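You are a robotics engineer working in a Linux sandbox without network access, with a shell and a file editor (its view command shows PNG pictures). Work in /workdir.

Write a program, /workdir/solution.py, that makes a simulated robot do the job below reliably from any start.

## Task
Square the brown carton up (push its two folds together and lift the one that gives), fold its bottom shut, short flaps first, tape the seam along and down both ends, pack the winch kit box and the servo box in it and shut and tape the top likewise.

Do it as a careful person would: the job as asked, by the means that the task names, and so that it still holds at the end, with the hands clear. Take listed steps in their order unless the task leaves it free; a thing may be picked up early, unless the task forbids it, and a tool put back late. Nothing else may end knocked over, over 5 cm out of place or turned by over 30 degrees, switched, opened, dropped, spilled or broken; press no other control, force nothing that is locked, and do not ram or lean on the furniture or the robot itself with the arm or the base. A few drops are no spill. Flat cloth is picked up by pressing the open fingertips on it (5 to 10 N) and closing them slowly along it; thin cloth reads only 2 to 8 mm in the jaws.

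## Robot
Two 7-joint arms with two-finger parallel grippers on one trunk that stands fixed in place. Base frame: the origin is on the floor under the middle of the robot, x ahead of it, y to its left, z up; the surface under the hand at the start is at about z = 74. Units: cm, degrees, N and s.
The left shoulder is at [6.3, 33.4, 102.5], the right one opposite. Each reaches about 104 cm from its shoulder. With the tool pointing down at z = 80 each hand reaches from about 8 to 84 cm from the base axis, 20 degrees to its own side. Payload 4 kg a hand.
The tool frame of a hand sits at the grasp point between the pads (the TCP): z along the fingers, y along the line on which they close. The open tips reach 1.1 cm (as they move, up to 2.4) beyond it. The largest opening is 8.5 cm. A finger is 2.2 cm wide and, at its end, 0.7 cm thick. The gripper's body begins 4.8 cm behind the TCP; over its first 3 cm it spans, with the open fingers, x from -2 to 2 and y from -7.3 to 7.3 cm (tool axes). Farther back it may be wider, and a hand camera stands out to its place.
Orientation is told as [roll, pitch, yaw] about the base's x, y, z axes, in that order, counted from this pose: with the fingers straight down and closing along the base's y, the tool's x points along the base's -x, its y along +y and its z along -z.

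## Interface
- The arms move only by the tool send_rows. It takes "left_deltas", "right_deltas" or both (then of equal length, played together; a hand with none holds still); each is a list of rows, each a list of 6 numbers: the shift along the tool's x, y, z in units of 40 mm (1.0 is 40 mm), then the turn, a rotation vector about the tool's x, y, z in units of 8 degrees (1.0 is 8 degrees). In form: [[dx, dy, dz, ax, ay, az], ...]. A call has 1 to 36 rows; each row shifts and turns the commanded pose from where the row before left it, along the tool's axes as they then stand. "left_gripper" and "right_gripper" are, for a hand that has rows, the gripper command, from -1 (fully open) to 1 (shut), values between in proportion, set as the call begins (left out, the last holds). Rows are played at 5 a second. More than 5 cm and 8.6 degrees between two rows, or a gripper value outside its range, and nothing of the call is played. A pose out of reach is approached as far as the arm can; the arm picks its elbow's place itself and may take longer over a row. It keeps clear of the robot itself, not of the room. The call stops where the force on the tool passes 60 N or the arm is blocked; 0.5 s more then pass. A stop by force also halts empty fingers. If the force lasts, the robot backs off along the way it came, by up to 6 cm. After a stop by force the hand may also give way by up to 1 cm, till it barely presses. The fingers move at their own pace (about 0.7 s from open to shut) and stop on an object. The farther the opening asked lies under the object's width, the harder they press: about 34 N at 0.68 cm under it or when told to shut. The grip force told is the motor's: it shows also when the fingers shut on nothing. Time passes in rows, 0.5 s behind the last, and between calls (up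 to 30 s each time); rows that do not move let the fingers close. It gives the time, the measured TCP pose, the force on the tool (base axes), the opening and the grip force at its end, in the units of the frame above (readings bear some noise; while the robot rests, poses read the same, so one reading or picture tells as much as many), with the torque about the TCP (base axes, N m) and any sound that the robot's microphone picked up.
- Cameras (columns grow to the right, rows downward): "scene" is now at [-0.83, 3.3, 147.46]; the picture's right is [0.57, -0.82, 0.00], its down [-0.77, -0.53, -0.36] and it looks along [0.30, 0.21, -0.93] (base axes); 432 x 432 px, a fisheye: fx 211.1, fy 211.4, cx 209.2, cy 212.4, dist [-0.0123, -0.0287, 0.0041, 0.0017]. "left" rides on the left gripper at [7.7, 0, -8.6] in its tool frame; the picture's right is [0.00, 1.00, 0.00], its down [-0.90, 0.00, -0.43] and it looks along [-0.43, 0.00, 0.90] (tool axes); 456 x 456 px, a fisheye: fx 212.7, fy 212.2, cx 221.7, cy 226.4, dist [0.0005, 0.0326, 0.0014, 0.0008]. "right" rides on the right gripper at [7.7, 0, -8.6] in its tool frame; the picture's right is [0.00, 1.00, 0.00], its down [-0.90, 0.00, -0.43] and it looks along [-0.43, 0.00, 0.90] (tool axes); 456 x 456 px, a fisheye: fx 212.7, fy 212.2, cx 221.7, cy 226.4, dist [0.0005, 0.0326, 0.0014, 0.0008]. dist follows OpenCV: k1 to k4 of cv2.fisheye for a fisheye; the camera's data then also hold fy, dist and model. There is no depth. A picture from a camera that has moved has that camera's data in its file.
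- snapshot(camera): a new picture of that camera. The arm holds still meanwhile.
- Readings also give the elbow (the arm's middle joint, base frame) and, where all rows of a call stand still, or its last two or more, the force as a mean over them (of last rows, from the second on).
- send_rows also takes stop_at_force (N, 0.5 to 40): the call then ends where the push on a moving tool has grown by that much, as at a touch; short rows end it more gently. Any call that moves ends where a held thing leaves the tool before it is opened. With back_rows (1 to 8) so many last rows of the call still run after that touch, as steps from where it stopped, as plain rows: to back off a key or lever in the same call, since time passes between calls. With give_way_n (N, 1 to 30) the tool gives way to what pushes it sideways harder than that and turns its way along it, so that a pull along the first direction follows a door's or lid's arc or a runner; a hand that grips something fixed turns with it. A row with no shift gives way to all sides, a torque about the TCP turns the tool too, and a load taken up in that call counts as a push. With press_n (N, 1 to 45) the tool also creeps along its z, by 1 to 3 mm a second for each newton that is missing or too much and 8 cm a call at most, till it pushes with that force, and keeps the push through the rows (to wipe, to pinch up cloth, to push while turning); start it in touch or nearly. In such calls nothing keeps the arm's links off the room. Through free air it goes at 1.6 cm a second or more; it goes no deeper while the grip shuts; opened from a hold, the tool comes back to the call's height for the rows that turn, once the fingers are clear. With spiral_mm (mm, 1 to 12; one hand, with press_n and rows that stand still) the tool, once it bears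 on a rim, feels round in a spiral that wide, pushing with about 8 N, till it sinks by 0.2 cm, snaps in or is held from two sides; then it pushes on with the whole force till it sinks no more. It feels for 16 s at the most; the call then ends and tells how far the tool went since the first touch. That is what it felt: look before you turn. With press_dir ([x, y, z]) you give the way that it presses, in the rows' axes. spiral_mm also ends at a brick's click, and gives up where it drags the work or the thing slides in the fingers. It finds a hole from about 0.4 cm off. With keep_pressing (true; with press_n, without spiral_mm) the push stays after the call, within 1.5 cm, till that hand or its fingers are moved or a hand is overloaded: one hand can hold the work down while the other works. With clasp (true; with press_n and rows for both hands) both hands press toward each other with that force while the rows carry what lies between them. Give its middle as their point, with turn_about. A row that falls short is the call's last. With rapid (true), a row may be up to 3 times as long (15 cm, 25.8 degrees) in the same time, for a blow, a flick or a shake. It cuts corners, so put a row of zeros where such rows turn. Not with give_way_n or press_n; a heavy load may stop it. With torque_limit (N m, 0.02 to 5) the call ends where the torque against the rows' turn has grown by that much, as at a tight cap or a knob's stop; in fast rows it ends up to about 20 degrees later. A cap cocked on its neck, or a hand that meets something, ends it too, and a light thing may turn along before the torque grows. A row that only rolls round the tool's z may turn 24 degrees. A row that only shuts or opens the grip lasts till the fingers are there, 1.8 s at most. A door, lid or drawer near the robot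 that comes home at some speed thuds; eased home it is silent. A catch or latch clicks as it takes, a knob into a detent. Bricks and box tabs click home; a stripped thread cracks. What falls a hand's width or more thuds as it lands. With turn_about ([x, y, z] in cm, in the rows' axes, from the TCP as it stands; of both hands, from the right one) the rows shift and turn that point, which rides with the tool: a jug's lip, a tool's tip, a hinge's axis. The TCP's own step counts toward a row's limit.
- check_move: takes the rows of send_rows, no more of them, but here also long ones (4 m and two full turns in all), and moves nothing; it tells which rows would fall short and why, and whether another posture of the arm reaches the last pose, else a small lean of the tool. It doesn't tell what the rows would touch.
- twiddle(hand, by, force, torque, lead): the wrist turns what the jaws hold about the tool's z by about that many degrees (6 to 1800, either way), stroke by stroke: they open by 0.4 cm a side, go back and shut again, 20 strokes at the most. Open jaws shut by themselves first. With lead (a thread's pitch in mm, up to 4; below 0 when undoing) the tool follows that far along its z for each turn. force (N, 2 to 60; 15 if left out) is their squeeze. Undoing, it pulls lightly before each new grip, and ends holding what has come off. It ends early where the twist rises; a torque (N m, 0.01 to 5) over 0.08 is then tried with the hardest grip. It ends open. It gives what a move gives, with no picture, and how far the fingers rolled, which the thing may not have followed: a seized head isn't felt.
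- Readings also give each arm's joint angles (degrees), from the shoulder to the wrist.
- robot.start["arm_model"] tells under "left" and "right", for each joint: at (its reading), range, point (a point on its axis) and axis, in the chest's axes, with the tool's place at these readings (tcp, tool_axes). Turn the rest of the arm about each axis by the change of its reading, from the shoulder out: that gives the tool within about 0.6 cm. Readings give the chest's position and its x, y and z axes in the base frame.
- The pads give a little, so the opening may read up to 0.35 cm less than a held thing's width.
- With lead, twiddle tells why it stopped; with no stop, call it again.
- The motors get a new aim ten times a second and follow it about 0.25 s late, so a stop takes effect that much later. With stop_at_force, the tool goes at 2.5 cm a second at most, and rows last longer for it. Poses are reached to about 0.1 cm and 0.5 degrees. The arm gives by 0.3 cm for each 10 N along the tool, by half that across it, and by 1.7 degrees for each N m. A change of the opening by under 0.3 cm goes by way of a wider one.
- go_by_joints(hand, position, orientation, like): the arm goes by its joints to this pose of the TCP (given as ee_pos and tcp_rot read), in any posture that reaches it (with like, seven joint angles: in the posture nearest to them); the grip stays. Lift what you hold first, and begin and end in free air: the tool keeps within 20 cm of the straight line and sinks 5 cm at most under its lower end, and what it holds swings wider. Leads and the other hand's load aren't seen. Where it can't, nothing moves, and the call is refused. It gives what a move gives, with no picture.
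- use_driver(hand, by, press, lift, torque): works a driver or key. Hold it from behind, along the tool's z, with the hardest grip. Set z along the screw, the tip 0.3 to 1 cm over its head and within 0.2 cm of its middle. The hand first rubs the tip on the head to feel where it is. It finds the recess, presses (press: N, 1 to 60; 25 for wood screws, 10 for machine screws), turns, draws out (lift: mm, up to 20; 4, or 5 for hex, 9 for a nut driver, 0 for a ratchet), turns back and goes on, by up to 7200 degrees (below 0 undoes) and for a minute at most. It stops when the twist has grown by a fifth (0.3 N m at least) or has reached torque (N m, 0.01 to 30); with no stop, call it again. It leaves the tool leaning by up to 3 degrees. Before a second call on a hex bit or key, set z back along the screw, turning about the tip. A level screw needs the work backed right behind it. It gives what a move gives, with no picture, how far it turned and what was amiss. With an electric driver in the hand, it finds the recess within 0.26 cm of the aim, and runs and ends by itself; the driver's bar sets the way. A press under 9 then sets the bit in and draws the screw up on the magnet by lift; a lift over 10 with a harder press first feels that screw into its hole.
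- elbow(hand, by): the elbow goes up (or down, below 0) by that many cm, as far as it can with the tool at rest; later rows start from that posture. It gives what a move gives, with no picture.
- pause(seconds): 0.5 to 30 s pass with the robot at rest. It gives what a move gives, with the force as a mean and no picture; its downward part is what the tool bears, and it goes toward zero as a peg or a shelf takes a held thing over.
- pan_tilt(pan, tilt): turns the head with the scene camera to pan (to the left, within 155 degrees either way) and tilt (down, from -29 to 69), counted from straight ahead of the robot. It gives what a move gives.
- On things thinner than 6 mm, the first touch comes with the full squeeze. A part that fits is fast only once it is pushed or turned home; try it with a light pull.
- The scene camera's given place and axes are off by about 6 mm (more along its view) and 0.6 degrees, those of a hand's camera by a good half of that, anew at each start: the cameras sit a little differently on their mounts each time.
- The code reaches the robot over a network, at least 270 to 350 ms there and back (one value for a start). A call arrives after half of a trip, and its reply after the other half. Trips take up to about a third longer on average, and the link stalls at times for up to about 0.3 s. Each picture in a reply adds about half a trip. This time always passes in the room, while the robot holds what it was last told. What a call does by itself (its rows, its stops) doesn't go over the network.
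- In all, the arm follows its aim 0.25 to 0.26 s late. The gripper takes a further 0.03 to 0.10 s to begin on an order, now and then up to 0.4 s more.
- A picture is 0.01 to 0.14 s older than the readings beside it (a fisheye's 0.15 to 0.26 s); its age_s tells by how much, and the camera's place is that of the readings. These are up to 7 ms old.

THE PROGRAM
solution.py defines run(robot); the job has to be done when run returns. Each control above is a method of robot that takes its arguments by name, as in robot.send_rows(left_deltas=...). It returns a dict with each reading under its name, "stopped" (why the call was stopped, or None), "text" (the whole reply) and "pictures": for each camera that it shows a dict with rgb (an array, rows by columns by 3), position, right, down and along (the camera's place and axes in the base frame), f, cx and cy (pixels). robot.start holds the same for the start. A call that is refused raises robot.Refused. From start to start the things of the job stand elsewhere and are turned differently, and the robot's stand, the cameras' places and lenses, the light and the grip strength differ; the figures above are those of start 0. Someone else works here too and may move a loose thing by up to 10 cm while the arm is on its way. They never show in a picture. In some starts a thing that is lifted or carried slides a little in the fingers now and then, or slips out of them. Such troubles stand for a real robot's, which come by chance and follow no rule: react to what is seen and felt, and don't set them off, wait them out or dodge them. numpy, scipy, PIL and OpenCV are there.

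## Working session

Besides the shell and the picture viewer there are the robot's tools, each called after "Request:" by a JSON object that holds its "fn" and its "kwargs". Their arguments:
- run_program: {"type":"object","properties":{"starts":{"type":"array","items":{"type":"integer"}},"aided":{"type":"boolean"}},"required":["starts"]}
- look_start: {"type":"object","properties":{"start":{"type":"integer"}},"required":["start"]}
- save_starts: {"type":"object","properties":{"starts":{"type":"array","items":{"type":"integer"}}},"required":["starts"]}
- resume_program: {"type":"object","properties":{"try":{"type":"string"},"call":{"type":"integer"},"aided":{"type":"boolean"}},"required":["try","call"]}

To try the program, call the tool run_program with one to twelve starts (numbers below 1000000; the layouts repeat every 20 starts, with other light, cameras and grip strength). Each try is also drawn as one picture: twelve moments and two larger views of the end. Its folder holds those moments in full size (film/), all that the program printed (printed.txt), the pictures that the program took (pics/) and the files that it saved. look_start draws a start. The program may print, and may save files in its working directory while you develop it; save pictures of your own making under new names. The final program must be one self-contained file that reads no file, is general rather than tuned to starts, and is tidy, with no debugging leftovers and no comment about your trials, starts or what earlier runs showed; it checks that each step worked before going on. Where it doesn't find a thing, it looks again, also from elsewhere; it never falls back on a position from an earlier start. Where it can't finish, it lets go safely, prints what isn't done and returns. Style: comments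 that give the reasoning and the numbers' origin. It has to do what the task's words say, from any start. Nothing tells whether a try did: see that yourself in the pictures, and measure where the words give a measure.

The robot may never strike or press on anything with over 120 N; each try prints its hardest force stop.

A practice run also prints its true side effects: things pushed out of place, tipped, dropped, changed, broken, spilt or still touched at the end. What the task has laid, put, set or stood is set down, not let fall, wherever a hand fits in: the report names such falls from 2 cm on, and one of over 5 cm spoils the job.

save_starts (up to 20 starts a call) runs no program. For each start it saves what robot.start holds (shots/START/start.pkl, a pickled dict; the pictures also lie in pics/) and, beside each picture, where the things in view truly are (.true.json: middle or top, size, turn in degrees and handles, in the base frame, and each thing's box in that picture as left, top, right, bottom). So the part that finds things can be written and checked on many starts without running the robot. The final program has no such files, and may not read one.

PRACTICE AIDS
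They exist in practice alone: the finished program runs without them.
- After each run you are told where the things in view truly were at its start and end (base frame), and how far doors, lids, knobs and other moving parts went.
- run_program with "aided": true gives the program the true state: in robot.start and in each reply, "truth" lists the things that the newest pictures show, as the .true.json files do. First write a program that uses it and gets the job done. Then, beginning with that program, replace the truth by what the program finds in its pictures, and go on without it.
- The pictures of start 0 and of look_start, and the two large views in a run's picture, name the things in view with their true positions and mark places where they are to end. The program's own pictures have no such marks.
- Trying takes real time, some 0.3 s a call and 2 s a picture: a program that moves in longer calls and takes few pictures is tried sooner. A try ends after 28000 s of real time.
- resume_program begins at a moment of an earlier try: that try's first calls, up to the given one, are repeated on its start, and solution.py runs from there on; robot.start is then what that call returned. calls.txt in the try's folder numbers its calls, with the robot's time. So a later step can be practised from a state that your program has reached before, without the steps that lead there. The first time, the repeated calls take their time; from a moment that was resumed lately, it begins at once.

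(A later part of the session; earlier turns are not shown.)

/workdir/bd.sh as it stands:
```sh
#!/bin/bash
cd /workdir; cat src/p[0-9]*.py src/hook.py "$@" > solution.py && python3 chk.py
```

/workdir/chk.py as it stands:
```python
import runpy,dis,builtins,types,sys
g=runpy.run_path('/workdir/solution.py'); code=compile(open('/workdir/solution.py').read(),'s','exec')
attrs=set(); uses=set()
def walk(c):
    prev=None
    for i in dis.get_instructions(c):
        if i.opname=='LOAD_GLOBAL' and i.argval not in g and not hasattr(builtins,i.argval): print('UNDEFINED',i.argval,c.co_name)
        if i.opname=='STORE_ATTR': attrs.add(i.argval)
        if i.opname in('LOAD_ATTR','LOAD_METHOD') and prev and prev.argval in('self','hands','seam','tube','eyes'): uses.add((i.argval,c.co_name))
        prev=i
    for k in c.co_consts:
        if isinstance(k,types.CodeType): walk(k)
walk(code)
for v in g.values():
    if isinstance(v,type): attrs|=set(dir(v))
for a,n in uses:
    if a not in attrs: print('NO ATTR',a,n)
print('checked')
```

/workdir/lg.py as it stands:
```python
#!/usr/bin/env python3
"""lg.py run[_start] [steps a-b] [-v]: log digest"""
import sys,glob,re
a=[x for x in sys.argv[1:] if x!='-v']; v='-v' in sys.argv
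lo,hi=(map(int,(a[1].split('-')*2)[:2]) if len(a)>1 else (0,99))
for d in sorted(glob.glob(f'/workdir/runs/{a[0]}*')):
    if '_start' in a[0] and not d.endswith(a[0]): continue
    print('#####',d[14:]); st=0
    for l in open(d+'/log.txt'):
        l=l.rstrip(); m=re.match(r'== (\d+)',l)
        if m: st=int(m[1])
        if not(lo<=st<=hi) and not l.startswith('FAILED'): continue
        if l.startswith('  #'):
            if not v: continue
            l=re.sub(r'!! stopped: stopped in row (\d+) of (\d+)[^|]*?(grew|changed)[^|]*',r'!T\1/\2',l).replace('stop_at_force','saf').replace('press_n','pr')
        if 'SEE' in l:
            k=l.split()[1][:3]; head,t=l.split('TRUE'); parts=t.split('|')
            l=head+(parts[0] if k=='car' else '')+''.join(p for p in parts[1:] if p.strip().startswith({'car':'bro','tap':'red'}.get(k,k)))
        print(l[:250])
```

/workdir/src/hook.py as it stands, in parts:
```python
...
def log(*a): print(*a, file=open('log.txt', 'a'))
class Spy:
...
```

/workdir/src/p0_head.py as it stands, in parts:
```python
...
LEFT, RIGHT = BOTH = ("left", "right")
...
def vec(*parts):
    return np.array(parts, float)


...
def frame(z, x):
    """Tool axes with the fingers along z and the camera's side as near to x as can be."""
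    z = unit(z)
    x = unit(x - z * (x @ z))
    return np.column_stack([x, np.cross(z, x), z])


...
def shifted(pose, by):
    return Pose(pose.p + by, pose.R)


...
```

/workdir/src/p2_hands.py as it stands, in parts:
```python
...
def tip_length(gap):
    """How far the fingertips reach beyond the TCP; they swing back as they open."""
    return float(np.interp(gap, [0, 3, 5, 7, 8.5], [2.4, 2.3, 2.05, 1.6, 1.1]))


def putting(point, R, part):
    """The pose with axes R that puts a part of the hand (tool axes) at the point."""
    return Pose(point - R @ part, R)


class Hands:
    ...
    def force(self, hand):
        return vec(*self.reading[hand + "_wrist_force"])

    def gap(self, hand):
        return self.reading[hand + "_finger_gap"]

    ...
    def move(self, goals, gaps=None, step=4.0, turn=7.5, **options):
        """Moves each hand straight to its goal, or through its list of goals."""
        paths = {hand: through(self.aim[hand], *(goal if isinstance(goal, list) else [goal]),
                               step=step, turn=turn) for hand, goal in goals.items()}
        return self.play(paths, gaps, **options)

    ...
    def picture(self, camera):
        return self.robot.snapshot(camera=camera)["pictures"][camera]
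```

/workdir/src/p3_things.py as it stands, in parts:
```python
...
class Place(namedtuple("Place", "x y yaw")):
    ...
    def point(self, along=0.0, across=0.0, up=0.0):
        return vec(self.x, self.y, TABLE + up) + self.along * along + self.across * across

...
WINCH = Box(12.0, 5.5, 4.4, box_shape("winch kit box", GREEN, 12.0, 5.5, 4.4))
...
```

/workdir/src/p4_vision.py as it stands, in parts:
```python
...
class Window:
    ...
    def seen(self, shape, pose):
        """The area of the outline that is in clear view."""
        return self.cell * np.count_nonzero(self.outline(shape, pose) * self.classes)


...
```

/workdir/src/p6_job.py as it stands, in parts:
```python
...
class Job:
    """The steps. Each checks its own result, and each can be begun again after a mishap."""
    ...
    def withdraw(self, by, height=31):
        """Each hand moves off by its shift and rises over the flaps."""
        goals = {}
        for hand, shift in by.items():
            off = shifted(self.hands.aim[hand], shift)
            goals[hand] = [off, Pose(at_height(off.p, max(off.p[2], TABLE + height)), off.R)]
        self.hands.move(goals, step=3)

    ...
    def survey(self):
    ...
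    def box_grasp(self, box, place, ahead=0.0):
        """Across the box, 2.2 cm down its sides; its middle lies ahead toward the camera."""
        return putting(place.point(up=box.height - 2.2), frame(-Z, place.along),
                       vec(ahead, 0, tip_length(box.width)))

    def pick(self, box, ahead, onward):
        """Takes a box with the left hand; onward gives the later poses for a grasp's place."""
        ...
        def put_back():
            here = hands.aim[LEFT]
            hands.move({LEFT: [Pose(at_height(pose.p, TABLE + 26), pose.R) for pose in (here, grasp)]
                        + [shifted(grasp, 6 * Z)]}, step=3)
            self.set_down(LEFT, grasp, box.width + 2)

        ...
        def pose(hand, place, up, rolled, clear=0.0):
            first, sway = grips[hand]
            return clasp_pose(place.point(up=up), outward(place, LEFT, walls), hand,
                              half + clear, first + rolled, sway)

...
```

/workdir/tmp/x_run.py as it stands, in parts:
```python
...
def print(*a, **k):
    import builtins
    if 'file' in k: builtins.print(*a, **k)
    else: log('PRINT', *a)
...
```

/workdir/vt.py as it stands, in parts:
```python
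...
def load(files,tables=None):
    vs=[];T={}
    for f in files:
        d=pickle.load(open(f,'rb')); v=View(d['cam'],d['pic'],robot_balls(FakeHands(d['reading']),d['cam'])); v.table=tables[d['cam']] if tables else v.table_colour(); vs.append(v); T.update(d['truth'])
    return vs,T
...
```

View /workdir/tmp/z.png

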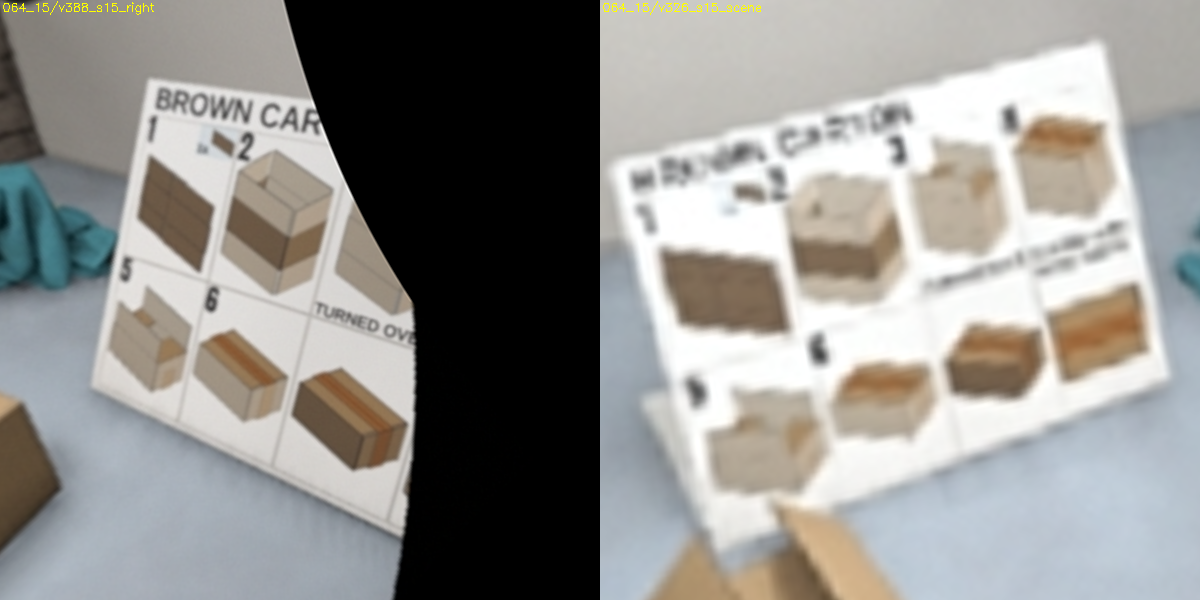

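```bash
cd /workdir && ./lg.py 064_start4 9-9 -v | sed -E 's/ q\[[^]]*\]//g; s/; the commanded.*//' | grep -v " look " | cut -c1-210 | head -70; cat runs/064_start4/printed.txt | tail -12 | cut -c1-400
```

```text
##### 064_start4
== 9 pack the winch kit box call 207 t=494
  #208 502s go_b0  L[34.3,30.3,92.1] F[0.7,0.0,0.5] g0.02
  #209 504s send1  L[34.4,30.4,92.1] F[0.3,-0.3,0.3] g7.89
  SEE#211 winch kit box [0] 34.82,18.02,355.5 f0.47 t0.2   win [34.7, 18.0, 76.2] y-5 t0 
  #212 508s send6  L[33.4,18.1,82.2] F[0.2,0.1,0.5] g7.89
  #213 510s send9 saf=5 L[33.4,18.0,78.2] F[0.6,1.2,-0.5] g7.89
  #214 512s send1  L[33.4,18.0,78.2] F[-0.3,0.0,1.0] g5.48
  #215 515s send13  L[34.7,17.2,87.7] F[-0.1,0.7,-0.2] g0.0 !! stopped in row 7 (left hand): the held thing left the tool
PRINT Trouble: the load slipped out of the hand.
  #216 517s send7  L[34.6,17.4,104.9] F[0.1,0.0,0.9] g0.0
  #217 518s send3  R[41.0,-40.6,110.9] F[-0.4,0.5,1.3] g0.0
  #218 520s pan_
  #219 524s send14  L[34.1,10.0,108.0] F[0.2,-0.2,-0.8] g0.0 R[34.0,-38.0,108.0] F[-0.1,-0.3,0.0] g0.0
  SEE#222 carton [standing] 41.52,-13.80,1.1 f0.87 t0.2   backB=90 backT=-4 backW=92 frontB=90 frontT=-5 leftB=90 leftW=88 rightW=88  bro [41.6, -21.5, 79.2] y-180 t90 
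  SEE#225 carton [standing] 41.56,-13.75,0.9 f0.87 t0.2   backB=90 backT=-4 backW=92 frontB=90 frontT=-5 leftB=90 leftW=88 rightW=88  bro [41.6, -21.5, 79.2] y-180 t90 
  #226 533s send14  L[34.2,30.1,92.0] F[0.5,-0.7,0.9] g7.89
  SEE#228 winch kit box [0] 34.56,18.03,356.4 f0.48 t0.1   win [34.4, 18.1, 76.2] y-4 t0 
  #229 537s send6  L[33.2,18.2,82.2] F[0.6,-0.2,0.2] g7.89
  #230 539s send9 saf=5 L[33.1,18.2,79.7] F[0.1,-1.5,2.1] g7.97 !! stopped in row 8 (left hand): the force on the tool changed by as much as was asked
PRINT Trouble: a finger met the winch kit box.
  #231 542s send10  L[33.1,18.2,104.9] F[-0.5,0.9,0.1] g7.92
  #232 543s send3  R[34.0,-40.6,111.1] F[0.7,-0.3,-0.4] g0.0
  #233 545s pan_
  #234 549s send14  L[47.1,9.9,108.0] F[0.0,0.1,0.2] g7.92 R[47.1,-38.0,108.0] F[-0.8,-0.2,-0.6] g0.0
  SEE#237 carton [standing] 41.18,-13.68,1.0 f0.87 t0.2   backB=90 backT=-4 backW=92 frontB=90 frontT=-5 leftW=88 rightW=88  bro [41.6, -21.5, 79.2] y-180 t90 
  SEE#240 carton [standing] 41.17,-13.62,1.5 f0.87 t0.2   backB=90 backT=-4 backW=92 frontB=90 frontT=-5 leftW=88 rightW=88  bro [41.6, -21.5, 79.2] y-180 t90 
  #241 558s send14  L[33.8,30.1,92.1] F[-0.9,0.0,-0.3] g7.92
  SEE#243 winch kit box [0] 33.63,25.30,357.7 f0.48 t0.3   win [33.8, 24.7, 76.2] y-3 t0 
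  #244 563s send3  L[40.2,25.0,92.0] F[0.1,0.0,-0.2] g7.92
  SEE#246 winch kit box [0] 33.88,24.77,357.5 f0.58 t0.2   win [33.8, 24.7, 76.2] y-3 t0 
  #247 567s send5  L[32.4,24.8,82.2] F[0.3,-0.5,0.3] g7.92
  #248 570s send9 saf=5 L[32.4,24.8,78.1] F[0.1,0.3,0.6] g7.92
  #249 572s send1  L[32.4,24.8,78.2] F[-0.1,0.6,0.6] g5.51
  #250 574s send15  L[34.1,22.6,88.0] F[0.3,1.0,0.5] g0.0 !! stopped in row 8 (left hand): the held thing left the tool
PRINT Trouble: the load slipped out of the hand.
  #251 576s send7  L[33.7,22.7,105.0] F[0.0,0.0,-0.1] g0.0
  #252 578s send3  R[47.1,-40.5,111.0] F[-0.1,0.4,0.1] g0.0
  #253 580s pan_
  #254 583s send14  L[41.2,9.9,108.1] F[-0.6,-0.1,0.2] g0.0 R[41.0,-38.0,108.0] F[0.0,-0.9,-0.3] g0.0
  SEE#257 carton [standing] 41.49,-13.64,0.8 f0.87 t0.2   backB=90 backT=-4 backW=92 frontB=90 frontT=-5 leftB=90 leftW=88 rightW=88  bro [41.6, -21.5, 79.2] y-180 t90 
  SEE#260 carton [standing] 41.48,-13.58,0.8 f0.87 t0.2   backB=90 backT=-4 backW=92 frontB=90 frontT=-5 leftB=90 leftW=88 rightW=88  bro [41.6, -21.5, 79.2] y-180 t90 
  #261 594s send14  L[40.4,24.4,92.0] F[0.1,-0.7,0.0] g7.94
  SEE#263 winch kit box [0] 33.22,24.88,358.1 f0.63 t0.2   win [33.1, 24.9, 76.2] y-2 t0 
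  #264 597s send5  L[31.8,25.0,82.2] F[-0.4,0.1,-0.2] g7.94
  #265 600s send9 saf=5 L[31.7,25.0,78.2] F[0.2,0.5,0.0] g7.94
  #266 602s send1  L[31.7,25.0,78.2] F[-1.5,0.3,3.7] g5.52
  #267 604s send15  L[35.4,20.1,91.1] F[0.3,0.7,-0.5] g0.01 !! stopped in row 10 (left hand): the held thing left the tool
PRINT Trouble: the load slipped out of the hand.
FAILED pack the winch kit box
backB=90 backT=-4 backW=92 frontB=90 frontT=-5 leftB=90 leftW=88 rightB=91 rightW=88 | bro [41.6, -21.5, 79.2] y-180 t90 | red [41.3, -51.5, 76.9] y0 t0 | win [33.0, 24.6, 76.2] y-2 t0 | ser [50.0, 17.0, 75.8] 
```

```bash
cd /workdir && for s in 34 26 15; do ./lg.py 064_start$s 9-10 -v | sed -E 's/ q\[[^]]*\]//g; s/; the commanded.*//' | grep -v " look " | grep -v "SEE.*carton" | cut -c1-170 | head -42; done; ls runs/064_start4/film; tail -5 runs/064_start4/calls.txt | cut -c1-200
```

```text
##### 064_start34
== 9 pack the winch kit box call 181 t=445
  #182 456s go_b0  L[47.7,24.3,92.1] F[0.1,-0.1,0.4] g0.0
  #183 458s send1  L[47.6,24.3,92.1] F[-0.1,0.2,-0.5] g7.94
  SEE#185 winch kit box [0] 36.98,18.05,114.2 f0.45 t0.2   win [36.8, 18.1, 76.2] y114 t0 
  #186 461s send6  L[36.3,19.4,82.0] F[-0.3,-0.3,-1.2] g7.94
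  #187 464s send8 saf=5 L[36.4,19.5,78.3] F[-0.2,0.5,-0.4] g7.94
  #188 466s send1  L[36.4,19.5,78.3] F[-0.9,1.3,-0.2] g5.5
  #189 469s send13  L[44.0,13.1,99.9] F[0.6,0.0,-2.2] g5.5
  #192 474s send13  L[44.3,-11.6,100.0] F[1.3,0.3,-2.4] g5.5
  #193 482s send34 saf=5 L[44.3,-11.8,83.4] F[-0.3,0.0,-3.0] g5.5
  #194 485s send14 saf=8 L[44.3,-11.8,79.1] F[0.2,0.0,-2.1] g5.5
  #195 487s send14 saf=3 L[44.3,-11.8,78.7] F[-1.4,0.6,-2.1] g5.5 !! stopped in row 6 (left hand): the force on the tool changed by as much as was asked
  #196 489s send1  L[44.3,-11.8,78.8] F[0.3,0.2,-1.3] g6.78
  #197 492s send15  L[44.0,-11.8,100.0] F[-0.4,-0.2,0.1] g6.78
  #198 494s send3  L[44.2,-11.9,104.9] F[-0.7,-0.9,0.2] g6.78
  #199 500s send24  L[44.0,10.2,108.0] F[-1.3,0.2,0.7] g6.78 R[44.0,-38.0,108.0] F[-0.7,0.6,0.3] g0.01
== 10 pack the servo box call 202 t=500
  #203 507s send17  L[54.7,25.4,91.5] F[0.8,0.0,-0.6] g7.46
  SEE#205 servo box [0] 49.40,14.40,326.3 f0.58 t0.2   ser [49.4, 14.4, 75.8] y-34 t0
  #206 510s send6  L[48.2,15.2,81.6] F[0.1,-0.6,0.9] g7.46
  #207 513s send9 saf=5 L[48.1,15.3,77.4] F[0.3,-0.7,0.7] g7.46
  #208 515s send1  L[48.2,15.3,77.4] F[0.3,0.3,0.9] g4.95
  #209 518s send13  L[44.0,12.9,99.8] F[0.1,1.0,-2.2] g4.95
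  #212 523s send13  L[44.3,-12.0,100.0] F[-0.1,1.1,0.0] g4.95
  #213 529s send26 saf=5 L[44.3,-11.9,87.2] F[-0.2,0.0,-0.8] g4.95
  #214 533s send14 saf=8 L[44.3,-11.9,83.0] F[0.3,0.1,-1.2] g4.95
  #215 536s send14 saf=3 L[44.4,-11.9,82.2] F[0.2,-0.1,0.6] g4.95 !! stopped in row 9 (left hand): the force on the tool changed by as much as was asked
  #216 537s send1  L[44.2,-11.9,82.2] F[0.0,0.1,0.0] g6.28
  #217 540s send12  L[44.2,-11.7,100.0] F[0.2,0.9,0.8] g6.28
  #218 542s send3  L[44.4,-11.7,104.8] F[0.4,0.0,-1.3] g6.28
  #219 547s send24  L[43.8,10.1,108.1] F[0.7,-0.6,-0.3] g6.28 R[44.0,-38.0,108.1] F[0.9,-0.4,0.3] g0.01
FAILED tape the top
##### 064_start26
== 9 pack the winch kit box call 226 t=532
  #227 541s go_b0  L[50.0,31.7,92.2] F[-0.4,-0.1,0.1] g0.0
  #228 542s send1  L[50.1,31.8,92.1] F[0.6,-0.1,-0.3] g7.88
  SEE#230 winch kit box [0] 52.60,20.17,186.3 f0.39 t0.1   win [52.6, 20.0, 76.2] y-173 t0 
  #231 546s send6  L[51.2,19.9,82.2] F[0.5,-0.3,0.0] g7.88
  #232 548s send9 saf=5 L[51.0,20.2,78.1] F[0.6,0.2,-0.2] g7.88
  #233 550s send1  L[51.0,20.1,78.2] F[-0.2,0.6,0.5] g5.54
  #234 554s send13  L[44.8,13.0,99.9] F[-0.2,-0.7,-2.2] g5.54
  #237 559s send15  L[44.4,-15.1,99.7] F[-0.2,-0.8,-2.9] g5.54
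  #238 566s send34 saf=5 L[44.3,-15.2,83.1] F[0.4,-0.2,-2.0] g5.5
  #239 570s send14 saf=8 L[44.3,-15.5,79.4] F[0.6,-2.7,4.7] g5.5
  #240 572s send1  L[44.3,-15.5,79.4] F[-0.5,0.0,0.8] g6.74
  #241 575s send14  L[44.5,-14.7,99.7] F[-0.1,-0.2,-0.8] g6.74
  #242 577s send3  L[44.5,-14.7,104.7] F[-0.3,-0.2,-0.2] g6.74
  #243 579s send7  L[45.2,10.1,108.2] F[0.4,0.3,-0.4] g6.74 R[45.3,-38.3,108.2] F[0.8,0.4,0.1] g0.02
== 10 pack the servo box call 246 t=579
  #247 589s send24  L[51.8,19.8,91.4] F[-1.0,-0.2,-0.6] g7.43
  SEE#249 servo box [0] 40.14,17.85,92.4 f0.54 t0.2   ser [40.0, 17.8, 75.8] y93 t0
  #250 592s send6  L[39.9,19.4,81.6] F[0.0,-0.9,-0.1] g7.43
  #251 595s send9 saf=5 L[40.2,19.3,77.2] F[-0.4,-0.5,-0.5] g7.43
  #252 597s send1  L[40.2,19.3,77.3] F[0.0,-0.5,0.1] g0.0
PRINT Trouble: the servo box is not in the fingers.
  #253 600s send10  L[40.2,19.3,105.2] F[0.3,0.5,0.0] g0.0
  #254 601s send3  R[45.2,-40.9,111.2] F[0.0,0.5,0.5] g0.02
  #255 603s pan_
  #256 608s send24  L[38.2,10.2,107.9] F[0.4,0.9,0.7] g0.0 R[38.0,-38.1,108.0] F[-0.6,0.1,0.1] g0.02
  #263 620s send24  L[52.2,19.7,91.5] F[0.4,-0.5,0.2] g7.39
  SEE#265 servo box [0] 36.14,12.98,92.5 f0.52 t0.3   ser [36.0, 13.0, 75.8] y93 t0
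  #266 623s send2  L[48.0,14.8,91.4] F[0.5,-0.1,0.5] g7.39
  SEE#268 servo box [0] 36.15,13.01,92.9 f0.53 t0.2   ser [36.0, 13.0, 75.8] y93 t0
  #269 627s send6  L[35.8,14.5,81.5] F[-0.3,0.4,-1.5] g7.39
  #270 629s send9 saf=5 L[36.3,14.4,77.5] F[0.1,-0.1,-0.3] g7.39
  #271 631s send1  L[36.4,14.3,77.5] F[-0.3,1.4,0.5] g4.98
  #272 635s send13  L[45.0,13.1,100.0] F[-0.6,-0.1,-0.8] g4.98
  #275 640s send13  L[44.5,-11.7,100.0] F[-0.1,-0.6,-0.6] g4.98
  #276 646s send26 saf=5 L[44.6,-11.6,87.2] F[0.2,-0.4,-0.8] g4.98
  #277 649s send14 saf=8 L[44.5,-11.6,83.0] F[-1.2,-0.5,-1.2] g4.98
  #278 652s send14 saf=3 L[44.5,-11.7,82.3] F[-0.3,0.9,0.7] g4.98 !! stopped in row 8 (left hand): the force on the tool changed by as much as was asked
  #279 653s send1  L[44.5,-11.7,82.3] F[-0.1,0.1,0.4] g6.22
  #280 656s send12  L[44.6,-11.8,100.0] F[-0.3,0.9,0.1] g6.22
  #281 658s send3  L[44.5,-11.6,105.1] F[0.4,-0.1,-1.0] g6.22
##### 064_start15
== 9 pack the winch kit box call 226 t=525
  #227 535s go_b0  L[38.9,19.2,92.2] F[0.2,0.9,-0.4] g0.0
  #228 536s send1  L[38.9,19.3,92.1] F[-0.6,0.5,-0.5] g6.93
  SEE#230 winch kit box [0] 32.47,18.25,12.1 f0.62 t0.2   win [32.3, 17.9, 76.2] y12 t0 
  #231 539s send5  L[31.3,17.8,82.0] F[0.2,0.0,-0.6] g7.89
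  #232 541s send8 saf=5 L[30.9,18.0,78.2] F[-0.3,-0.3,0.4] g7.89
  #233 543s send1  L[30.9,18.0,78.2] F[-0.2,0.7,0.1] g5.52
  #234 547s send15  L[44.6,13.0,99.9] F[-0.3,-0.5,-2.7] g5.52
  #237 552s send15  L[45.2,-15.1,100.0] F[0.1,0.9,-2.0] g5.52
  #238 560s send34 saf=5 L[45.4,-15.1,83.3] F[0.5,0.2,-2.5] g5.52
  #239 564s send14 saf=8 L[45.3,-15.0,79.1] F[-0.4,-0.2,-1.9] g5.52
  #240 566s send14 saf=3 L[45.3,-15.1,78.6] F[0.3,0.0,-2.4] g5.52 !! stopped in row 6 (left hand): the force on the tool changed by as much as was asked
  #241 567s send1  L[45.3,-15.1,78.5] F[-0.6,0.1,0.0] g6.77
  #242 571s send15  L[45.3,-15.3,100.0] F[-0.4,-0.7,0.6] g6.77
  #243 572s send3  L[45.3,-15.1,105.1] F[-0.4,0.1,0.6] g6.77
  #244 576s go_b0  L[44.5,10.0,108.0] F[0.5,-0.3,-0.2] g6.77
  #245 578s send1  L[44.5,10.0,108.0] F[0.9,-0.2,0.2] g6.77 R[44.5,-38.0,108.0] F[-0.9,-0.2,0.1] g0.02
== 10 pack the servo box call 248 t=578
  #249 584s send18  L[61.8,26.4,91.7] F[0.1,-0.6,0.2] g7.42
  SEE#251 servo box [0] 55.93,16.17,141.0 f0.43 t0.2   ser [55.7, 15.9, 75.8] y142 t0
  #252 588s send6  L[54.7,17.1,81.3] F[0.7,0.0,0.9] g7.42
  #253 590s send8 saf=5 L[54.8,16.9,77.4] F[0.7,-0.7,-0.3] g7.42
  #254 592s send1  L[54.9,17.0,77.5] F[1.5,-0.6,2.2] g4.94
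  #255 596s send14  L[44.6,12.9,100.2] F[-0.3,-0.2,-0.6] g4.94
  #258 600s send13  L[45.5,-11.7,100.0] F[-0.6,0.2,-1.2] g4.94
  #259 606s send26 saf=5 L[45.5,-11.6,87.3] F[0.5,0.8,-1.8] g4.94
  #260 610s send14 saf=8 L[45.5,-11.7,83.1] F[0.8,-0.1,-0.6] g4.94
  #261 613s send14 saf=3 L[45.6,-11.6,82.3] F[0.0,1.1,0.4] g4.94 !! stopped in row 9 (left hand): the force on the tool changed by as much as was asked
  #262 614s send1  L[45.6,-11.6,82.3] F[0.0,0.3,-0.5] g6.23
  #263 617s send12  L[45.3,-11.6,100.2] F[0.5,0.3,0.7] g6.23
  #264 619s send3  L[45.3,-11.6,104.9] F[0.7,0.3,0.1] g6.23
  #265 624s send24  L[44.5,10.1,107.9] F[-0.1,1.4,-0.6] g6.23 R[44.5,-38.1,108.0] F[0.5,0.5,0.2] g0.02
FAILED tape the top
00_0s.png
01_54s.png
02_96s.png
03_148s.png
04_211s.png
05_280s.png
06_396s.png
07_477s.png
08_524s.png
09_549s.png
10_584s.png
11_606s.png
266 601.7 s send_rows
267 604.5 s send_rows
268 604.9 s snapshot
269 605.5 s snapshot
270 606.2 s snapshot
```

```bash
cd /workdir && python3 - <<'EOF'
import pickle,glob
for s in (4,15,26,34):
    L=R=0
    for f in glob.glob(f'runs/064_start{s}/v*.pkl'):
        r=pickle.load(open(f,'rb'))['reading']; L=max(L,r['left_grip_force']); R=max(R,r['right_grip_force'])
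    print(s,L,R)
EOF
grep -l "slipped out" runs/0[5-6]*/log.txt; grep -B6 -A1 "slipped out" runs/059*/log.txt runs/063*/log.txt runs/064_start26/log.txt | sed -E 's/ q\[[^]]*\]//g; s/; the commanded.*//' | cut -c1-200; ./lg.py 064_start4 1-1 -v | sed -E 's/ q\[[^]]*\]//g' | grep -v " look " | head -14 | cut -c1-150
```

```text
4 31.7 39.3
15 26.7 27.4
26 23.7 24.5
34 19.8 20.5
runs/057_start34/log.txt
runs/059_start26/log.txt
runs/064_start26/log.txt
runs/064_start4/log.txt
runs/059_start26/log.txt-  #27 look backW=178 | bro [51.9, -14.1, 74.2] y-110 t0 
runs/059_start26/log.txt-  SEE#28 servo box [0] 41.67,13.59,91.5 f0.67 t0.2  TRUE backW=178 | bro [51.9, -14.1, 74.2] y-110 t0 | red [47.4, -53.1, 76.9] y0 t0 | win [52.3, 24.9, 76.2] y-173 t0 | ser [
runs/059_start26/log.txt-  #29 76s send5  L[41.6,13.5,81.4] F[0.4,-0.6,0.1] g7.45 
runs/059_start26/log.txt-  #30 79s send8 stop_at_force=5 L[41.8,13.6,77.4] F[0.4,-0.1,0.5] g7.45 
runs/059_start26/log.txt-  #31 81s send1  L[41.8,13.6,77.5] F[-0.5,1.0,0.2] g4.94 
runs/059_start26/log.txt-  #32 83s send6  L[40.2,18.0,83.4] F[0.5,-0.4,0.9] g0.02 !! stopped in row 6 (left hand): the held thing left the tool
runs/059_start26/log.txt:PRINT Trouble: the load slipped out of the hand.
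runs/059_start26/log.txt-  #33 86s send8  L[40.2,17.9,105.0] F[0.3,-0.1,0.5] g0.02 
--
runs/064_start26/log.txt-  #525 1226s send12  R[34.3,-15.8,113.0] F[-0.3,0.3,-4.5] g2.18 
runs/064_start26/log.txt-  #527 1228s send12  L[45.1,-8.0,86.5] F[0.6,0.1,-0.1] g7.03 !! stopped in row 3 (left hand): the held thing left the tool
runs/064_start26/log.txt-  #528 1232s send12  L[44.0,1.8,98.7] F[0.1,0.2,0.4] g7.03 
runs/064_start26/log.txt-  #529 1237s send24  L[51.1,10.1,107.9] F[0.1,0.3,0.4] g7.03 
runs/064_start26/log.txt-  #530 1242s send20  R[49.0,-38.6,109.7] F[-0.4,0.0,-3.8] g2.18 
runs/064_start26/log.txt-  #531 1244s send9  R[47.9,-38.5,97.0] F[-1.2,-0.3,0.7] g0.0 !! heard: thud | stopped in row 7 (right hand): the held thing left the tool
runs/064_start26/log.txt:PRINT Trouble: the load slipped out of the hand.
runs/064_start26/log.txt-  #532 1246s send3  L[51.1,12.6,111.0] F[-0.2,0.4,1.1] g7.03 
##### 064_start4
== 1 square the carton up call 7 t=29
  #10 42s send15  L[51.1,20.9,91.4] F[0.5,0.1,-1.4] g7.43
  SEE#12 servo box [0] 46.88,9.40,-21.5 f0.57 t0.2   ser [46.9, 9.5, 75.8] y-21 t0
  #13 45s send6  L[46.9,9.4,81.6] F[-0.1,0.0,1.4] g7.43
  #14 48s send9 saf=5 L[46.9,9.3,77.2] F[0.6,-0.6,-0.5] g7.43
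  #15 50s send1  L[46.9,9.3,77.4] F[-0.7,-0.2,0.0] g4.89
  #16 52s send9  L[50.0,17.1,83.5] F[0.8,0.0,-0.2] g4.89
  #17 54s send2 saf=5 L[50.0,17.0,82.4] F[0.1,-0.2,-0.5] g4.89
  #18 57s send14 saf=8 L[50.0,17.0,78.2] F[-0.1,-0.3,-0.6] g4.89
  #19 60s send14 saf=3 L[50.0,17.0,77.4] F[-0.9,0.4,0.0] g4.89 !! stopped in row 9 (left hand): the force on the tool changed by as much as was asked;
  #20 62s send1  L[50.0,17.0,77.4] F[0.3,0.3,-0.6] g7.0
  #21 64s send5  L[49.9,17.0,91.0] F[0.0,-0.1,-1.0] g7.0
  #22 68s go_b0  L[41.0,10.0,108.0] F[-0.5,0.2,0.2] g7.0
```

```bash
cd /workdir && cat > tmp/x_lift.py <<'EOF'
def run(robot):
    r = Spy(robot); r.verbose = False
    job = Job(r); H = job.hands
    job.survey()
    for k in range(8):
        depth = (2.2, 3.7)[k % 2]
        job.box_grasp = lambda box, place, ahead=0.0, depth=depth: putting(place.point(up=box.height - depth), frame(-Z, place.along), vec(ahead, 0, tip_length(box.width)))
        try:
            place = job.pick(WINCH, 1.45, lambda way: [])
            g = job.box_grasp(WINCH, place, 1.45)
            gf = H.reading['left_grip_force']
            H.move({LEFT: [shifted(g, 7 * Z), shifted(g, 20 * Z - 6 * Y)]}, step=2)
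            H.picture(LEFT); t = r.seen.get('winch kit box')
            rel = H.pose(LEFT).R.T @ (np.array(t['centre']) - H.pose(LEFT).p) if t else None
            log(k, depth, 'held', gf, H.gap(LEFT), H.force(LEFT), rel, t and t['tilt'], 't', r.last['time_s'])
            job.put_back(); job.withdraw({LEFT: 5 * Z}, 17)
        except Trouble as e:
            log(k, depth, 'TROUBLE', e, H.pose(LEFT).p, H.heard, 't', r.last['time_s']); H.heard.clear()
            job.withdraw({LEFT: 5 * Z}, 17)
EOF
./bd.sh tmp/x_lift.py
```

```text
checked
```

Request:
{"fn": "run_program", "kwargs": {"starts": [4,26,24,7], "aided": true}}

```text
start 4: the program ran to its end; ended at 258 s after 119 calls; force stops 0; side effects: none; picture: runs/065_start4/film.png
truly, at the start (base frame, cm): brown carton middle [39.5, -11.0, 74.2], turned -90.0 degrees; winch kit box middle [34.7, 18.0, 76.2], turned -5.0 degrees; brown carton inside top [35.0, -11.0, 81.8], turned -90.0 degrees; servo box middle [46.9, 9.5, 75.8], turned -21.0 degrees; brown carton back top flap middle [48.4, -26.0, 75.1], turned to 0.0 degrees (shut 90.0, open 0.0); teal club t-shirt middle [70.1, 23.2, 77.8]; brown carton back wall middle [39.5, -26.0, 75.1], turned to 178.0 degrees (shut 90.0, open 0.0); carton leaflet middle [67.5, -18.5, 87.3], turned -90.0 degrees; brown carton left top flap middle [48.0, -7.5, 74.8], turned to 0.0 degrees (shut 90.0, open 0.0); brown carton back bottom flap middle [30.6, -26.0, 75.1], turned to 0.0 degrees (shut 90.0, open 0.0); brown carton front top flap middle [48.4, -11.0, 74.2], turned to 0.0 degrees (shut 90.0, open 0.0); brown carton left wall middle [39.5, -7.5, 74.8], turned to 2.0 degrees (shut 90.0, open 0.0); red tape gun middle [40.5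, -51.5, 76.9], turned 0.0 degrees; brown carton front bottom flap middle [30.6, -11.0, 74.2], turned to 0.0 degrees (shut 90.0, open 0.0); brown carton left bottom flap middle [31.0, -7.5, 74.8], turned to 0.0 degrees (shut 90.0, open 0.0)
truly, at the end (base frame, cm): brown carton middle [39.5, -11.0, 74.2], turned -90.0 degrees; winch kit box middle [34.6, 18.0, 76.2], turned -5.0 degrees; brown carton inside top [35.0, -11.0, 81.8], turned -90.0 degrees; servo box middle [46.9, 9.5, 75.8], turned -21.0 degrees; red tape gun middle [40.5, -51.5, 76.9], turned 0.0 degrees; brown carton left bottom flap middle [31.0, -7.5, 74.8], turned to 0.0 degrees (shut 90.0, open 0.0); brown carton left wall middle [39.5, -7.5, 74.8], turned to 2.0 degrees (shut 90.0, open 0.0); brown carton left top flap middle [48.0, -7.5, 74.8], turned to 0.0 degrees (shut 90.0, open 0.0); brown carton front bottom flap middle [30.6, -11.0, 74.2], turned to 0.0 degrees (shut 90.0, open 0.0); brown carton front top flap middle [48.4, -11.0, 74.2], turned to 0.0 degrees (shut 90.0, open 0.0); brown carton back wall middle [39.5, -26.0, 75.1], turned to 178.0 degrees (shut 90.0, open 0.0); brown carton back top flap middle [48.4, -26.0, 75.1], turned to 0.0 degrees (shut 90.0, open 0.0); brown carton back bottom flap middle [30.6, -26.0, 75.1], turned to 0.0 degrees (shut 90.0, open 0.0); teal club t-shirt middle [70.1, 23.2, 77.8]
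truly, parts that move: brown carton back top flap turns from 90 (shut) to 0 (open) degrees: 0 at the start, 0 to 0 on the way, 0 at the end; brown carton back wall turns from 90 (shut) to 0 (open) degrees: 178 at the start, 178 to 178 on the way, 178 at the end; brown carton left top flap turns from 90 (shut) to 0 (open) degrees: 0 at the start, 0 to 0 on the way, 0 at the end; brown carton back bottom flap turns from 90 (shut) to 0 (open) degrees: 0 at the start, 0 to 0 on the way, 0 at the end; brown carton front top flap turns from 90 (shut) to 0 (open) degrees: 0 at the start, 0 to 0 on the way, 0 at the end; brown carton left wall turns from 90 (shut) to 0 (open) degrees: 2 at the start, 2 to 2 on the way, 2 at the end; brown carton front bottom flap turns from 90 (shut) to 0 (open) degrees: 0 at the start, 0 to 0 on the way, 0 at the end; brown carton left bottom flap turns from 90 (shut) to 0 (open) degrees: 0 at the start, 0 to 0 on the way, 0 at the end

start 26: the program ran to its end; ended at 252 s after 119 calls; force stops 0; side effects: none; picture: runs/065_start26/film.png
truly, at the start (base frame, cm): winch kit box middle [40.1, 3.4, 76.2], turned -172.0 degrees; brown carton inside top [47.7, -12.6, 81.8], turned -110.0 degrees; servo box middle [41.7, 13.4, 75.8], turned 92.0 degrees; brown carton back wall middle [46.8, -28.2, 75.1], turned to 178.0 degrees (shut 90.0, open 0.0); brown carton back top flap middle [55.1, -31.3, 75.1], turned to 0.0 degrees (shut 90.0, open 0.0); brown carton back bottom flap middle [38.4, -25.2, 75.1], turned to 0.0 degrees (shut 90.0, open 0.0); brown carton left wall middle [53.1, -10.8, 74.8], turned to 2.0 degrees (shut 90.0, open 0.0); brown carton front top flap middle [60.2, -17.2, 74.2], turned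 to 0.0 degrees (shut 90.0, open 0.0); brown carton front bottom flap middle [43.5, -11.1, 74.2], turned to 0.0 degrees (shut 90.0, open 0.0); brown carton left top flap middle [61.1, -13.7, 74.8], turned to 0.0 degrees (shut 90.0, open 0.0); brown carton left bottom flap middle [45.1, -8.0, 74.8], turned to 0.0 degrees (shut 90.0, open 0.0); red tape gun middle [47.4, -53.1, 76.9], turned 0.0 degrees; carton leaflet middle [83.2, -34.8, 87.3], turned -97.0 degrees
truly, at the end (base frame, cm): winch kit box middle [39.4, 4.8, 76.2], turned -176.0 degrees; brown carton inside top [47.7, -12.6, 81.8], turned -110.0 degrees; servo box middle [41.7, 13.4, 75.8], turned 92.0 degrees; brown carton left bottom flap middle [45.1, -8.0, 74.8], turned to 0.0 degrees (shut 90.0, open 0.0); brown carton front bottom flap middle [43.5, -11.1, 74.2], turned to 0.0 degrees (shut 90.0, open 0.0); brown carton left wall middle [53.1, -10.8, 74.8], turned to 2.0 degrees (shut 90.0, open 0.0); red tape gun middle [47.4, -53.1, 76.9], turned 0.0 degrees; brown carton left top flap middle [61.1, -13.7, 74.8], turned to 0.0 degrees (shut 90.0, open 0.0); brown carton back bottom flap middle [38.4, -25.2, 75.1], turned to 0.0 degrees (shut 90.0, open 0.0); brown carton front top flap middle [60.2, -17.2, 74.2], turned to 0.0 degrees (shut 90.0, open 0.0); brown carton back wall middle [46.8, -28.2, 75.1], turned to 178.0 degrees (shut 90.0, open 0.0); brown carton back top flap middle [55.1, -31.3, 75.1], turned to 0.0 degrees (shut 90.0, open 0.0)
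truly, parts that move: brown carton back wall turns from 90 (shut) to 0 (open) degrees: 178 at the start, 178 to 178 on the way, 178 at the end; brown carton back top flap turns from 90 (shut) to 0 (open) degrees: 0 at the start, 0 to 0 on the way, 0 at the end; brown carton back bottom flap turns from 90 (shut) to 0 (open) degrees: 0 at the start, 0 to 0 on the way, 0 at the end; brown carton left wall turns from 90 (shut) to 0 (open) degrees: 2 at the start, 2 to 2 on the way, 2 at the end; brown carton front top flap turns from 90 (shut) to 0 (open) degrees: 0 at the start, 0 to 0 on the way, 0 at the end; brown carton front bottom flap turns from 90 (shut) to 0 (open) degrees: 0 at the start, 0 to 0 on the way, 0 at the end; brown carton left top flap turns from 90 (shut) to 0 (open) degrees: 0 at the start, 0 to 0 on the way, 0 at the end; brown carton left bottom flap turns from 90 (shut) to 0 (open) degrees: 0 at the start, 0 to 0 on the way, 0 at the end

start 24: the program ran to its end; ended at 239 s after 113 calls; force stops 0; side effects: none; picture: runs/065_start24/film.png
truly, at the start (base frame, cm): brown carton middle [39.5, -11.0, 74.2], turned -90.0 degrees; winch kit box middle [34.7, 18.0, 76.2], turned -5.0 degrees; brown carton inside top [35.0, -11.0, 81.8], turned -90.0 degrees; servo box middle [46.9, 9.5, 75.8], turned -21.0 degrees; carton leaflet middle [67.5, -18.5, 87.3], turned -90.0 degrees; brown carton back top flap middle [48.4, -26.0, 75.1], turned to 0.0 degrees (shut 90.0, open 0.0); brown carton front top flap middle [48.4, -11.0, 74.2], turned to 0.0 degrees (shut 90.0, open 0.0); brown carton back wall middle [39.5, -26.0, 75.1], turned to 178.0 degrees (shut 90.0, open 0.0); brown carton left top flap middle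 [48.0, -7.5, 74.8], turned to 0.0 degrees (shut 90.0, open 0.0); brown carton left wall middle [39.5, -7.5, 74.8], turned to 2.0 degrees (shut 90.0, open 0.0); brown carton back bottom flap middle [30.6, -26.0, 75.1], turned to 0.0 degrees (shut 90.0, open 0.0); brown carton front bottom flap middle [30.6, -11.0, 74.2], turned to 0.0 degrees (shut 90.0, open 0.0); brown carton left bottom flap middle [31.0, -7.5, 74.8], turned to 0.0 degrees (shut 90.0, open 0.0); teal club t-shirt middle [70.1, 23.1, 77.8]; red tape gun middle [40.5, -51.5, 76.9], turned 0.0 degrees
truly, at the end (base frame, cm): brown carton middle [39.5, -11.0, 74.2], turned -90.0 degrees; winch kit box middle [34.0, 18.6, 76.2], turned 0.0 degrees; brown carton inside top [35.0, -11.0, 81.8], turned -90.0 degrees; servo box middle [46.9, 9.5, 75.8], turned -21.0 degrees; red tape gun middle [40.5, -51.5, 76.9], turned 0.0 degrees; brown carton left bottom flap middle [31.0, -7.5, 74.8], turned to 0.0 degrees (shut 90.0, open 0.0); brown carton left wall middle [39.5, -7.5, 74.8], turned to 2.0 degrees (shut 90.0, open 0.0); brown carton front bottom flap middle [30.6, -11.0, 74.2], turned to 0.0 degrees (shut 90.0, open 0.0); brown carton left top flap middle [48.0, -7.5, 74.8], turned to 0.0 degrees (shut 90.0, open 0.0); brown carton right wall middle [39.5, -29.5, 74.4], turned to 2.0 degrees (shut 90.0, open 0.0); brown carton front top flap middle [48.4, -11.0, 74.2], turned to 0.0 degrees (shut 90.0, open 0.0); brown carton back wall middle [39.5, -26.0, 75.1], turned to 178.0 degrees (shut 90.0, open 0.0); brown carton back top flap middle [48.4, -26.0, 75.1], turned to 0.0 degrees (shut 90.0, open 0.0); brown carton back bottom flap middle [30.6, -26.0, 75.1], turned to 0.0 degrees (shut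 90.0, open 0.0); teal club t-shirt middle [70.1, 23.1, 77.8]
truly, parts that move: brown carton back top flap turns from 90 (shut) to 0 (open) degrees: 0 at the start, 0 to 0 on the way, 0 at the end; brown carton front top flap turns from 90 (shut) to 0 (open) degrees: 0 at the start, 0 to 0 on the way, 0 at the end; brown carton back wall turns from 90 (shut) to 0 (open) degrees: 178 at the start, 178 to 178 on the way, 178 at the end; brown carton left top flap turns from 90 (shut) to 0 (open) degrees: 0 at the start, 0 to 0 on the way, 0 at the end; brown carton left wall turns from 90 (shut) to 0 (open) degrees: 2 at the start, 2 to 2 on the way, 2 at the end; brown carton back bottom flap turns from 90 (shut) to 0 (open) degrees: 0 at the start, 0 to 0 on the way, 0 at the end; brown carton front bottom flap turns from 90 (shut) to 0 (open) degrees: 0 at the start, 0 to 0 on the way, 0 at the end; brown carton left bottom flap turns from 90 (shut) to 0 (open) degrees: 0 at the start, 0 to 0 on the way, 0 at the end

start 7: the program ran to its end; ended at 240 s after 110 calls; force stops 0; side effects: none; picture: runs/065_start7/film.png
truly, at the start (base frame, cm): brown carton middle [46.2, -6.5, 74.2], turned -103.0 degrees; winch kit box middle [44.0, 14.3, 76.2], turned 142.0 degrees; brown carton inside top [41.8, -5.5, 81.8], turned -103.0 degrees; servo box middle [59.4, 15.9, 75.8], turned 103.0 degrees; brown carton back top flap middle [51.4, -23.1, 75.1], turned to 0.0 degrees (shut 90.0, open 0.0); brown carton back wall middle [42.7, -21.1, 75.1], turned to 178.0 degrees (shut 90.0, open 0.0); brown carton back bottom flap middle [34.1, -19.0, 75.1], turned to 0.0 degrees (shut 90.0, open 0.0); brown carton front top flap middle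 [54.8, -8.5, 74.2], turned to 0.0 degrees (shut 90.0, open 0.0); brown carton left top flap middle [55.2, -5.0, 74.8], turned to 0.0 degrees (shut 90.0, open 0.0); brown carton left wall middle [47.0, -3.1, 74.8], turned to 2.0 degrees (shut 90.0, open 0.0); carton leaflet middle [79.8, -26.2, 87.3], turned -86.0 degrees; brown carton front bottom flap middle [37.5, -4.4, 74.2], turned to 0.0 degrees (shut 90.0, open 0.0); brown carton left bottom flap middle [38.7, -1.1, 74.8], turned to 0.0 degrees (shut 90.0, open 0.0); red tape gun middle [48.9, -51.4, 76.9], turned 5.0 degrees; teal club t-shirt middle [80.1, 23.2, 77.8]
truly, at the end (base frame, cm): brown carton middle [46.2, -6.5, 74.2], turned -103.0 degrees; winch kit box middle [36.8, 20.5, 76.2], turned 125.0 degrees; brown carton inside top [41.8, -5.5, 81.8], turned -103.0 degrees; servo box middle [59.4, 15.9, 75.8], turned 103.0 degrees; brown carton left bottom flap middle [38.7, -1.1, 74.8], turned to 0.0 degrees (shut 90.0, open 0.0); brown carton front bottom flap middle [37.5, -4.4, 74.2], turned to 0.0 degrees (shut 90.0, open 0.0); brown carton left wall middle [47.0, -3.1, 74.8], turned to 2.0 degrees (shut 90.0, open 0.0); red tape gun middle [48.9, -51.4, 76.9], turned 5.0 degrees; brown carton left top flap middle [55.2, -5.0, 74.8], turned to 0.0 degrees (shut 90.0, open 0.0); brown carton front top flap middle [54.8, -8.5, 74.2], turned to 0.0 degrees (shut 90.0, open 0.0); brown carton back wall middle [42.7, -21.1, 75.1], turned to 178.0 degrees (shut 90.0, open 0.0); brown carton back top flap middle [51.4, -23.1, 75.1], turned to 0.0 degrees (shut 90.0, open 0.0); brown carton back bottom flap middle [34.1, -19.0, 75.1], turned to 0.0 degrees (shut 90.0, open 0.0)
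truly, parts that move: brown carton back top flap turns from 90 (shut) to 0 (open) degrees: 0 at the start, 0 to 0 on the way, 0 at the end; brown carton back wall turns from 90 (shut) to 0 (open) degrees: 178 at the start, 178 to 178 on the way, 178 at the end; brown carton back bottom flap turns from 90 (shut) to 0 (open) degrees: 0 at the start, 0 to 0 on the way, 0 at the end; brown carton front top flap turns from 90 (shut) to 0 (open) degrees: 0 at the start, 0 to 0 on the way, 0 at the end; brown carton left top flap turns from 90 (shut) to 0 (open) degrees: 0 at the start, 0 to 0 on the way, 0 at the end; brown carton left wall turns from 90 (shut) to 0 (open) degrees: 2 at the start, 2 to 2 on the way, 2 at the end; brown carton front bottom flap turns from 90 (shut) to 0 (open) degrees: 0 at the start, 0 to 0 on the way, 0 at the end; brown carton left bottom flap turns from 90 (shut) to 0 (open) degrees: 0 at the start, 0 to 0 on the way, 0 at the end
```

```bash
cd /workdir && for s in 4 26 24 7; do echo $s; grep -v look runs/065_start$s/log.txt | cut -c1-170; done
```

```text
4
0 2.2 held 39.2 5.52 [ 0.   0.2 -1.5] [1.34 0.   1.92] 1 t 50.1
1 3.7 held 38.3 5.53 [ 0.3 -0.3 -2.5] [1.26 0.01 0.48] 0 t 78.3
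2 2.2 held 38.1 5.49 [-0.3 -0.2 -1.9] [1.26 0.02 2.02] 0 t 106.5
3 3.7 held 38.6 5.51 [ 0.6 -0.7 -1.9] [1.35 0.02 0.55] 0 t 133.5
4 2.2 held 38.3 5.52 [-0.6  0.  -2.2] [ 1.38 -0.05  2.01] 0 t 161.2
5 3.7 held 38.7 5.49 [-0.9  0.4 -2. ] [ 1.31 -0.02  0.38] 1 t 188.1
6 2.2 held 38.5 5.53 [ 0.3  0.3 -2.2] [ 1.34 -0.    2.06] 0 t 216.1
7 3.7 held 38.4 5.52 [ 0.5  0.2 -1.7] [ 1.32 -0.01  0.38] 0 t 243.1
26
0 2.2 held 23.6 5.49 [-0.2 -0.7 -1.8] [ 1.21 -0.05  1.87] 0 t 49.2
1 3.7 held 23.7 5.53 [ 0.6 -0.3 -2.1] [ 1.17 -0.02  0.48] 0 t 76.7
2 2.2 held 23.4 5.53 [ 0.6 -1.1 -2.3] [1.38 0.02 1.97] 1 t 103.9
3 3.7 held 23.6 5.53 [ 0.3  0.2 -2.7] [1.14 0.01 0.54] 0 t 130.3
4 2.2 held 23.3 5.52 [-0.1 -1.1 -3.2] [ 1.14 -0.02  1.76] 0 t 157.4
5 3.7 held 23.7 5.53 [ 0.3 -0.6 -2.6] [ 1.32 -0.09  0.56] 0 t 184.6
6 2.2 held 23.8 5.46 [ 0.2  0.6 -1.8] [1.31 0.   2.23] 2 t 211.8
7 3.7 held 23.7 5.47 [ 1.1  0.4 -2.2] [1.44 0.01 0.52] 1 t 238.4
24
0 2.2 held 21.6 5.48 [ 0.2 -0.4 -2.8] [1.68 0.04 2.12] 1 t 48.2
1 3.7 held 21.8 5.5 [-0.3 -0.8 -1.1] [ 1.9  -0.03  0.36] 0 t 74.0
2 2.2 held 21.9 5.51 [-0.3  0.7 -2.3] [1.58 0.   1.76] 0 t 101.7
3 3.7 held 22.4 5.46 [ 0.6 -0.4 -2. ] [ 1.7  -0.02  0.31] 0 t 129.1
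4 2.2 TROUBLE the load slipped out of the hand [32.97 16.67 89.25] [] t 154.9
5 3.7 held 21.6 5.51 [-0.3 -0.3 -2.4] [ 1.52 -0.04  0.51] 0 t 170.4
6 2.2 held 22.0 5.53 [ 0.5 -0.2 -1.8] [ 1.39 -0.05  2.08] 0 t 197.7
7 3.7 held 21.9 5.53 [-0.3  0.3 -2.2] [1.67 0.02 0.47] 0 t 224.6
7
0 2.2 held 38.1 5.52 [ 0.2  0.  -1.4] [1.25 0.02 1.93] 1 t 53.5
1 3.7 TROUBLE the winch kit box is not in the fingers [42.8  15.17 76.6 ] [] t 77.6
2 2.2 held 38.6 5.54 [ 0.   1.3 -2.1] [1.36 0.   1.77] 0 t 97.9
3 3.7 held 38.6 5.53 [-0.5  0.3 -2.4] [1.19 0.01 0.53] 0 t 126.9
4 2.2 held 38.2 5.49 [-0.7  0.1 -1.9] [1.19 0.04 1.92] 0 t 154.5
5 3.7 held 38.1 5.51 [ 0.6  0.  -2.3] [1.28 0.03 0.46] 0 t 182.6
6 2.2 held 38.0 5.47 [-0.2 -0.8 -2.9] [1.2  0.04 1.98] 0 t 210.8
7 3.7 TROUBLE the load slipped out of the hand [36.12 20.31 85.85] [] t 238.0
```

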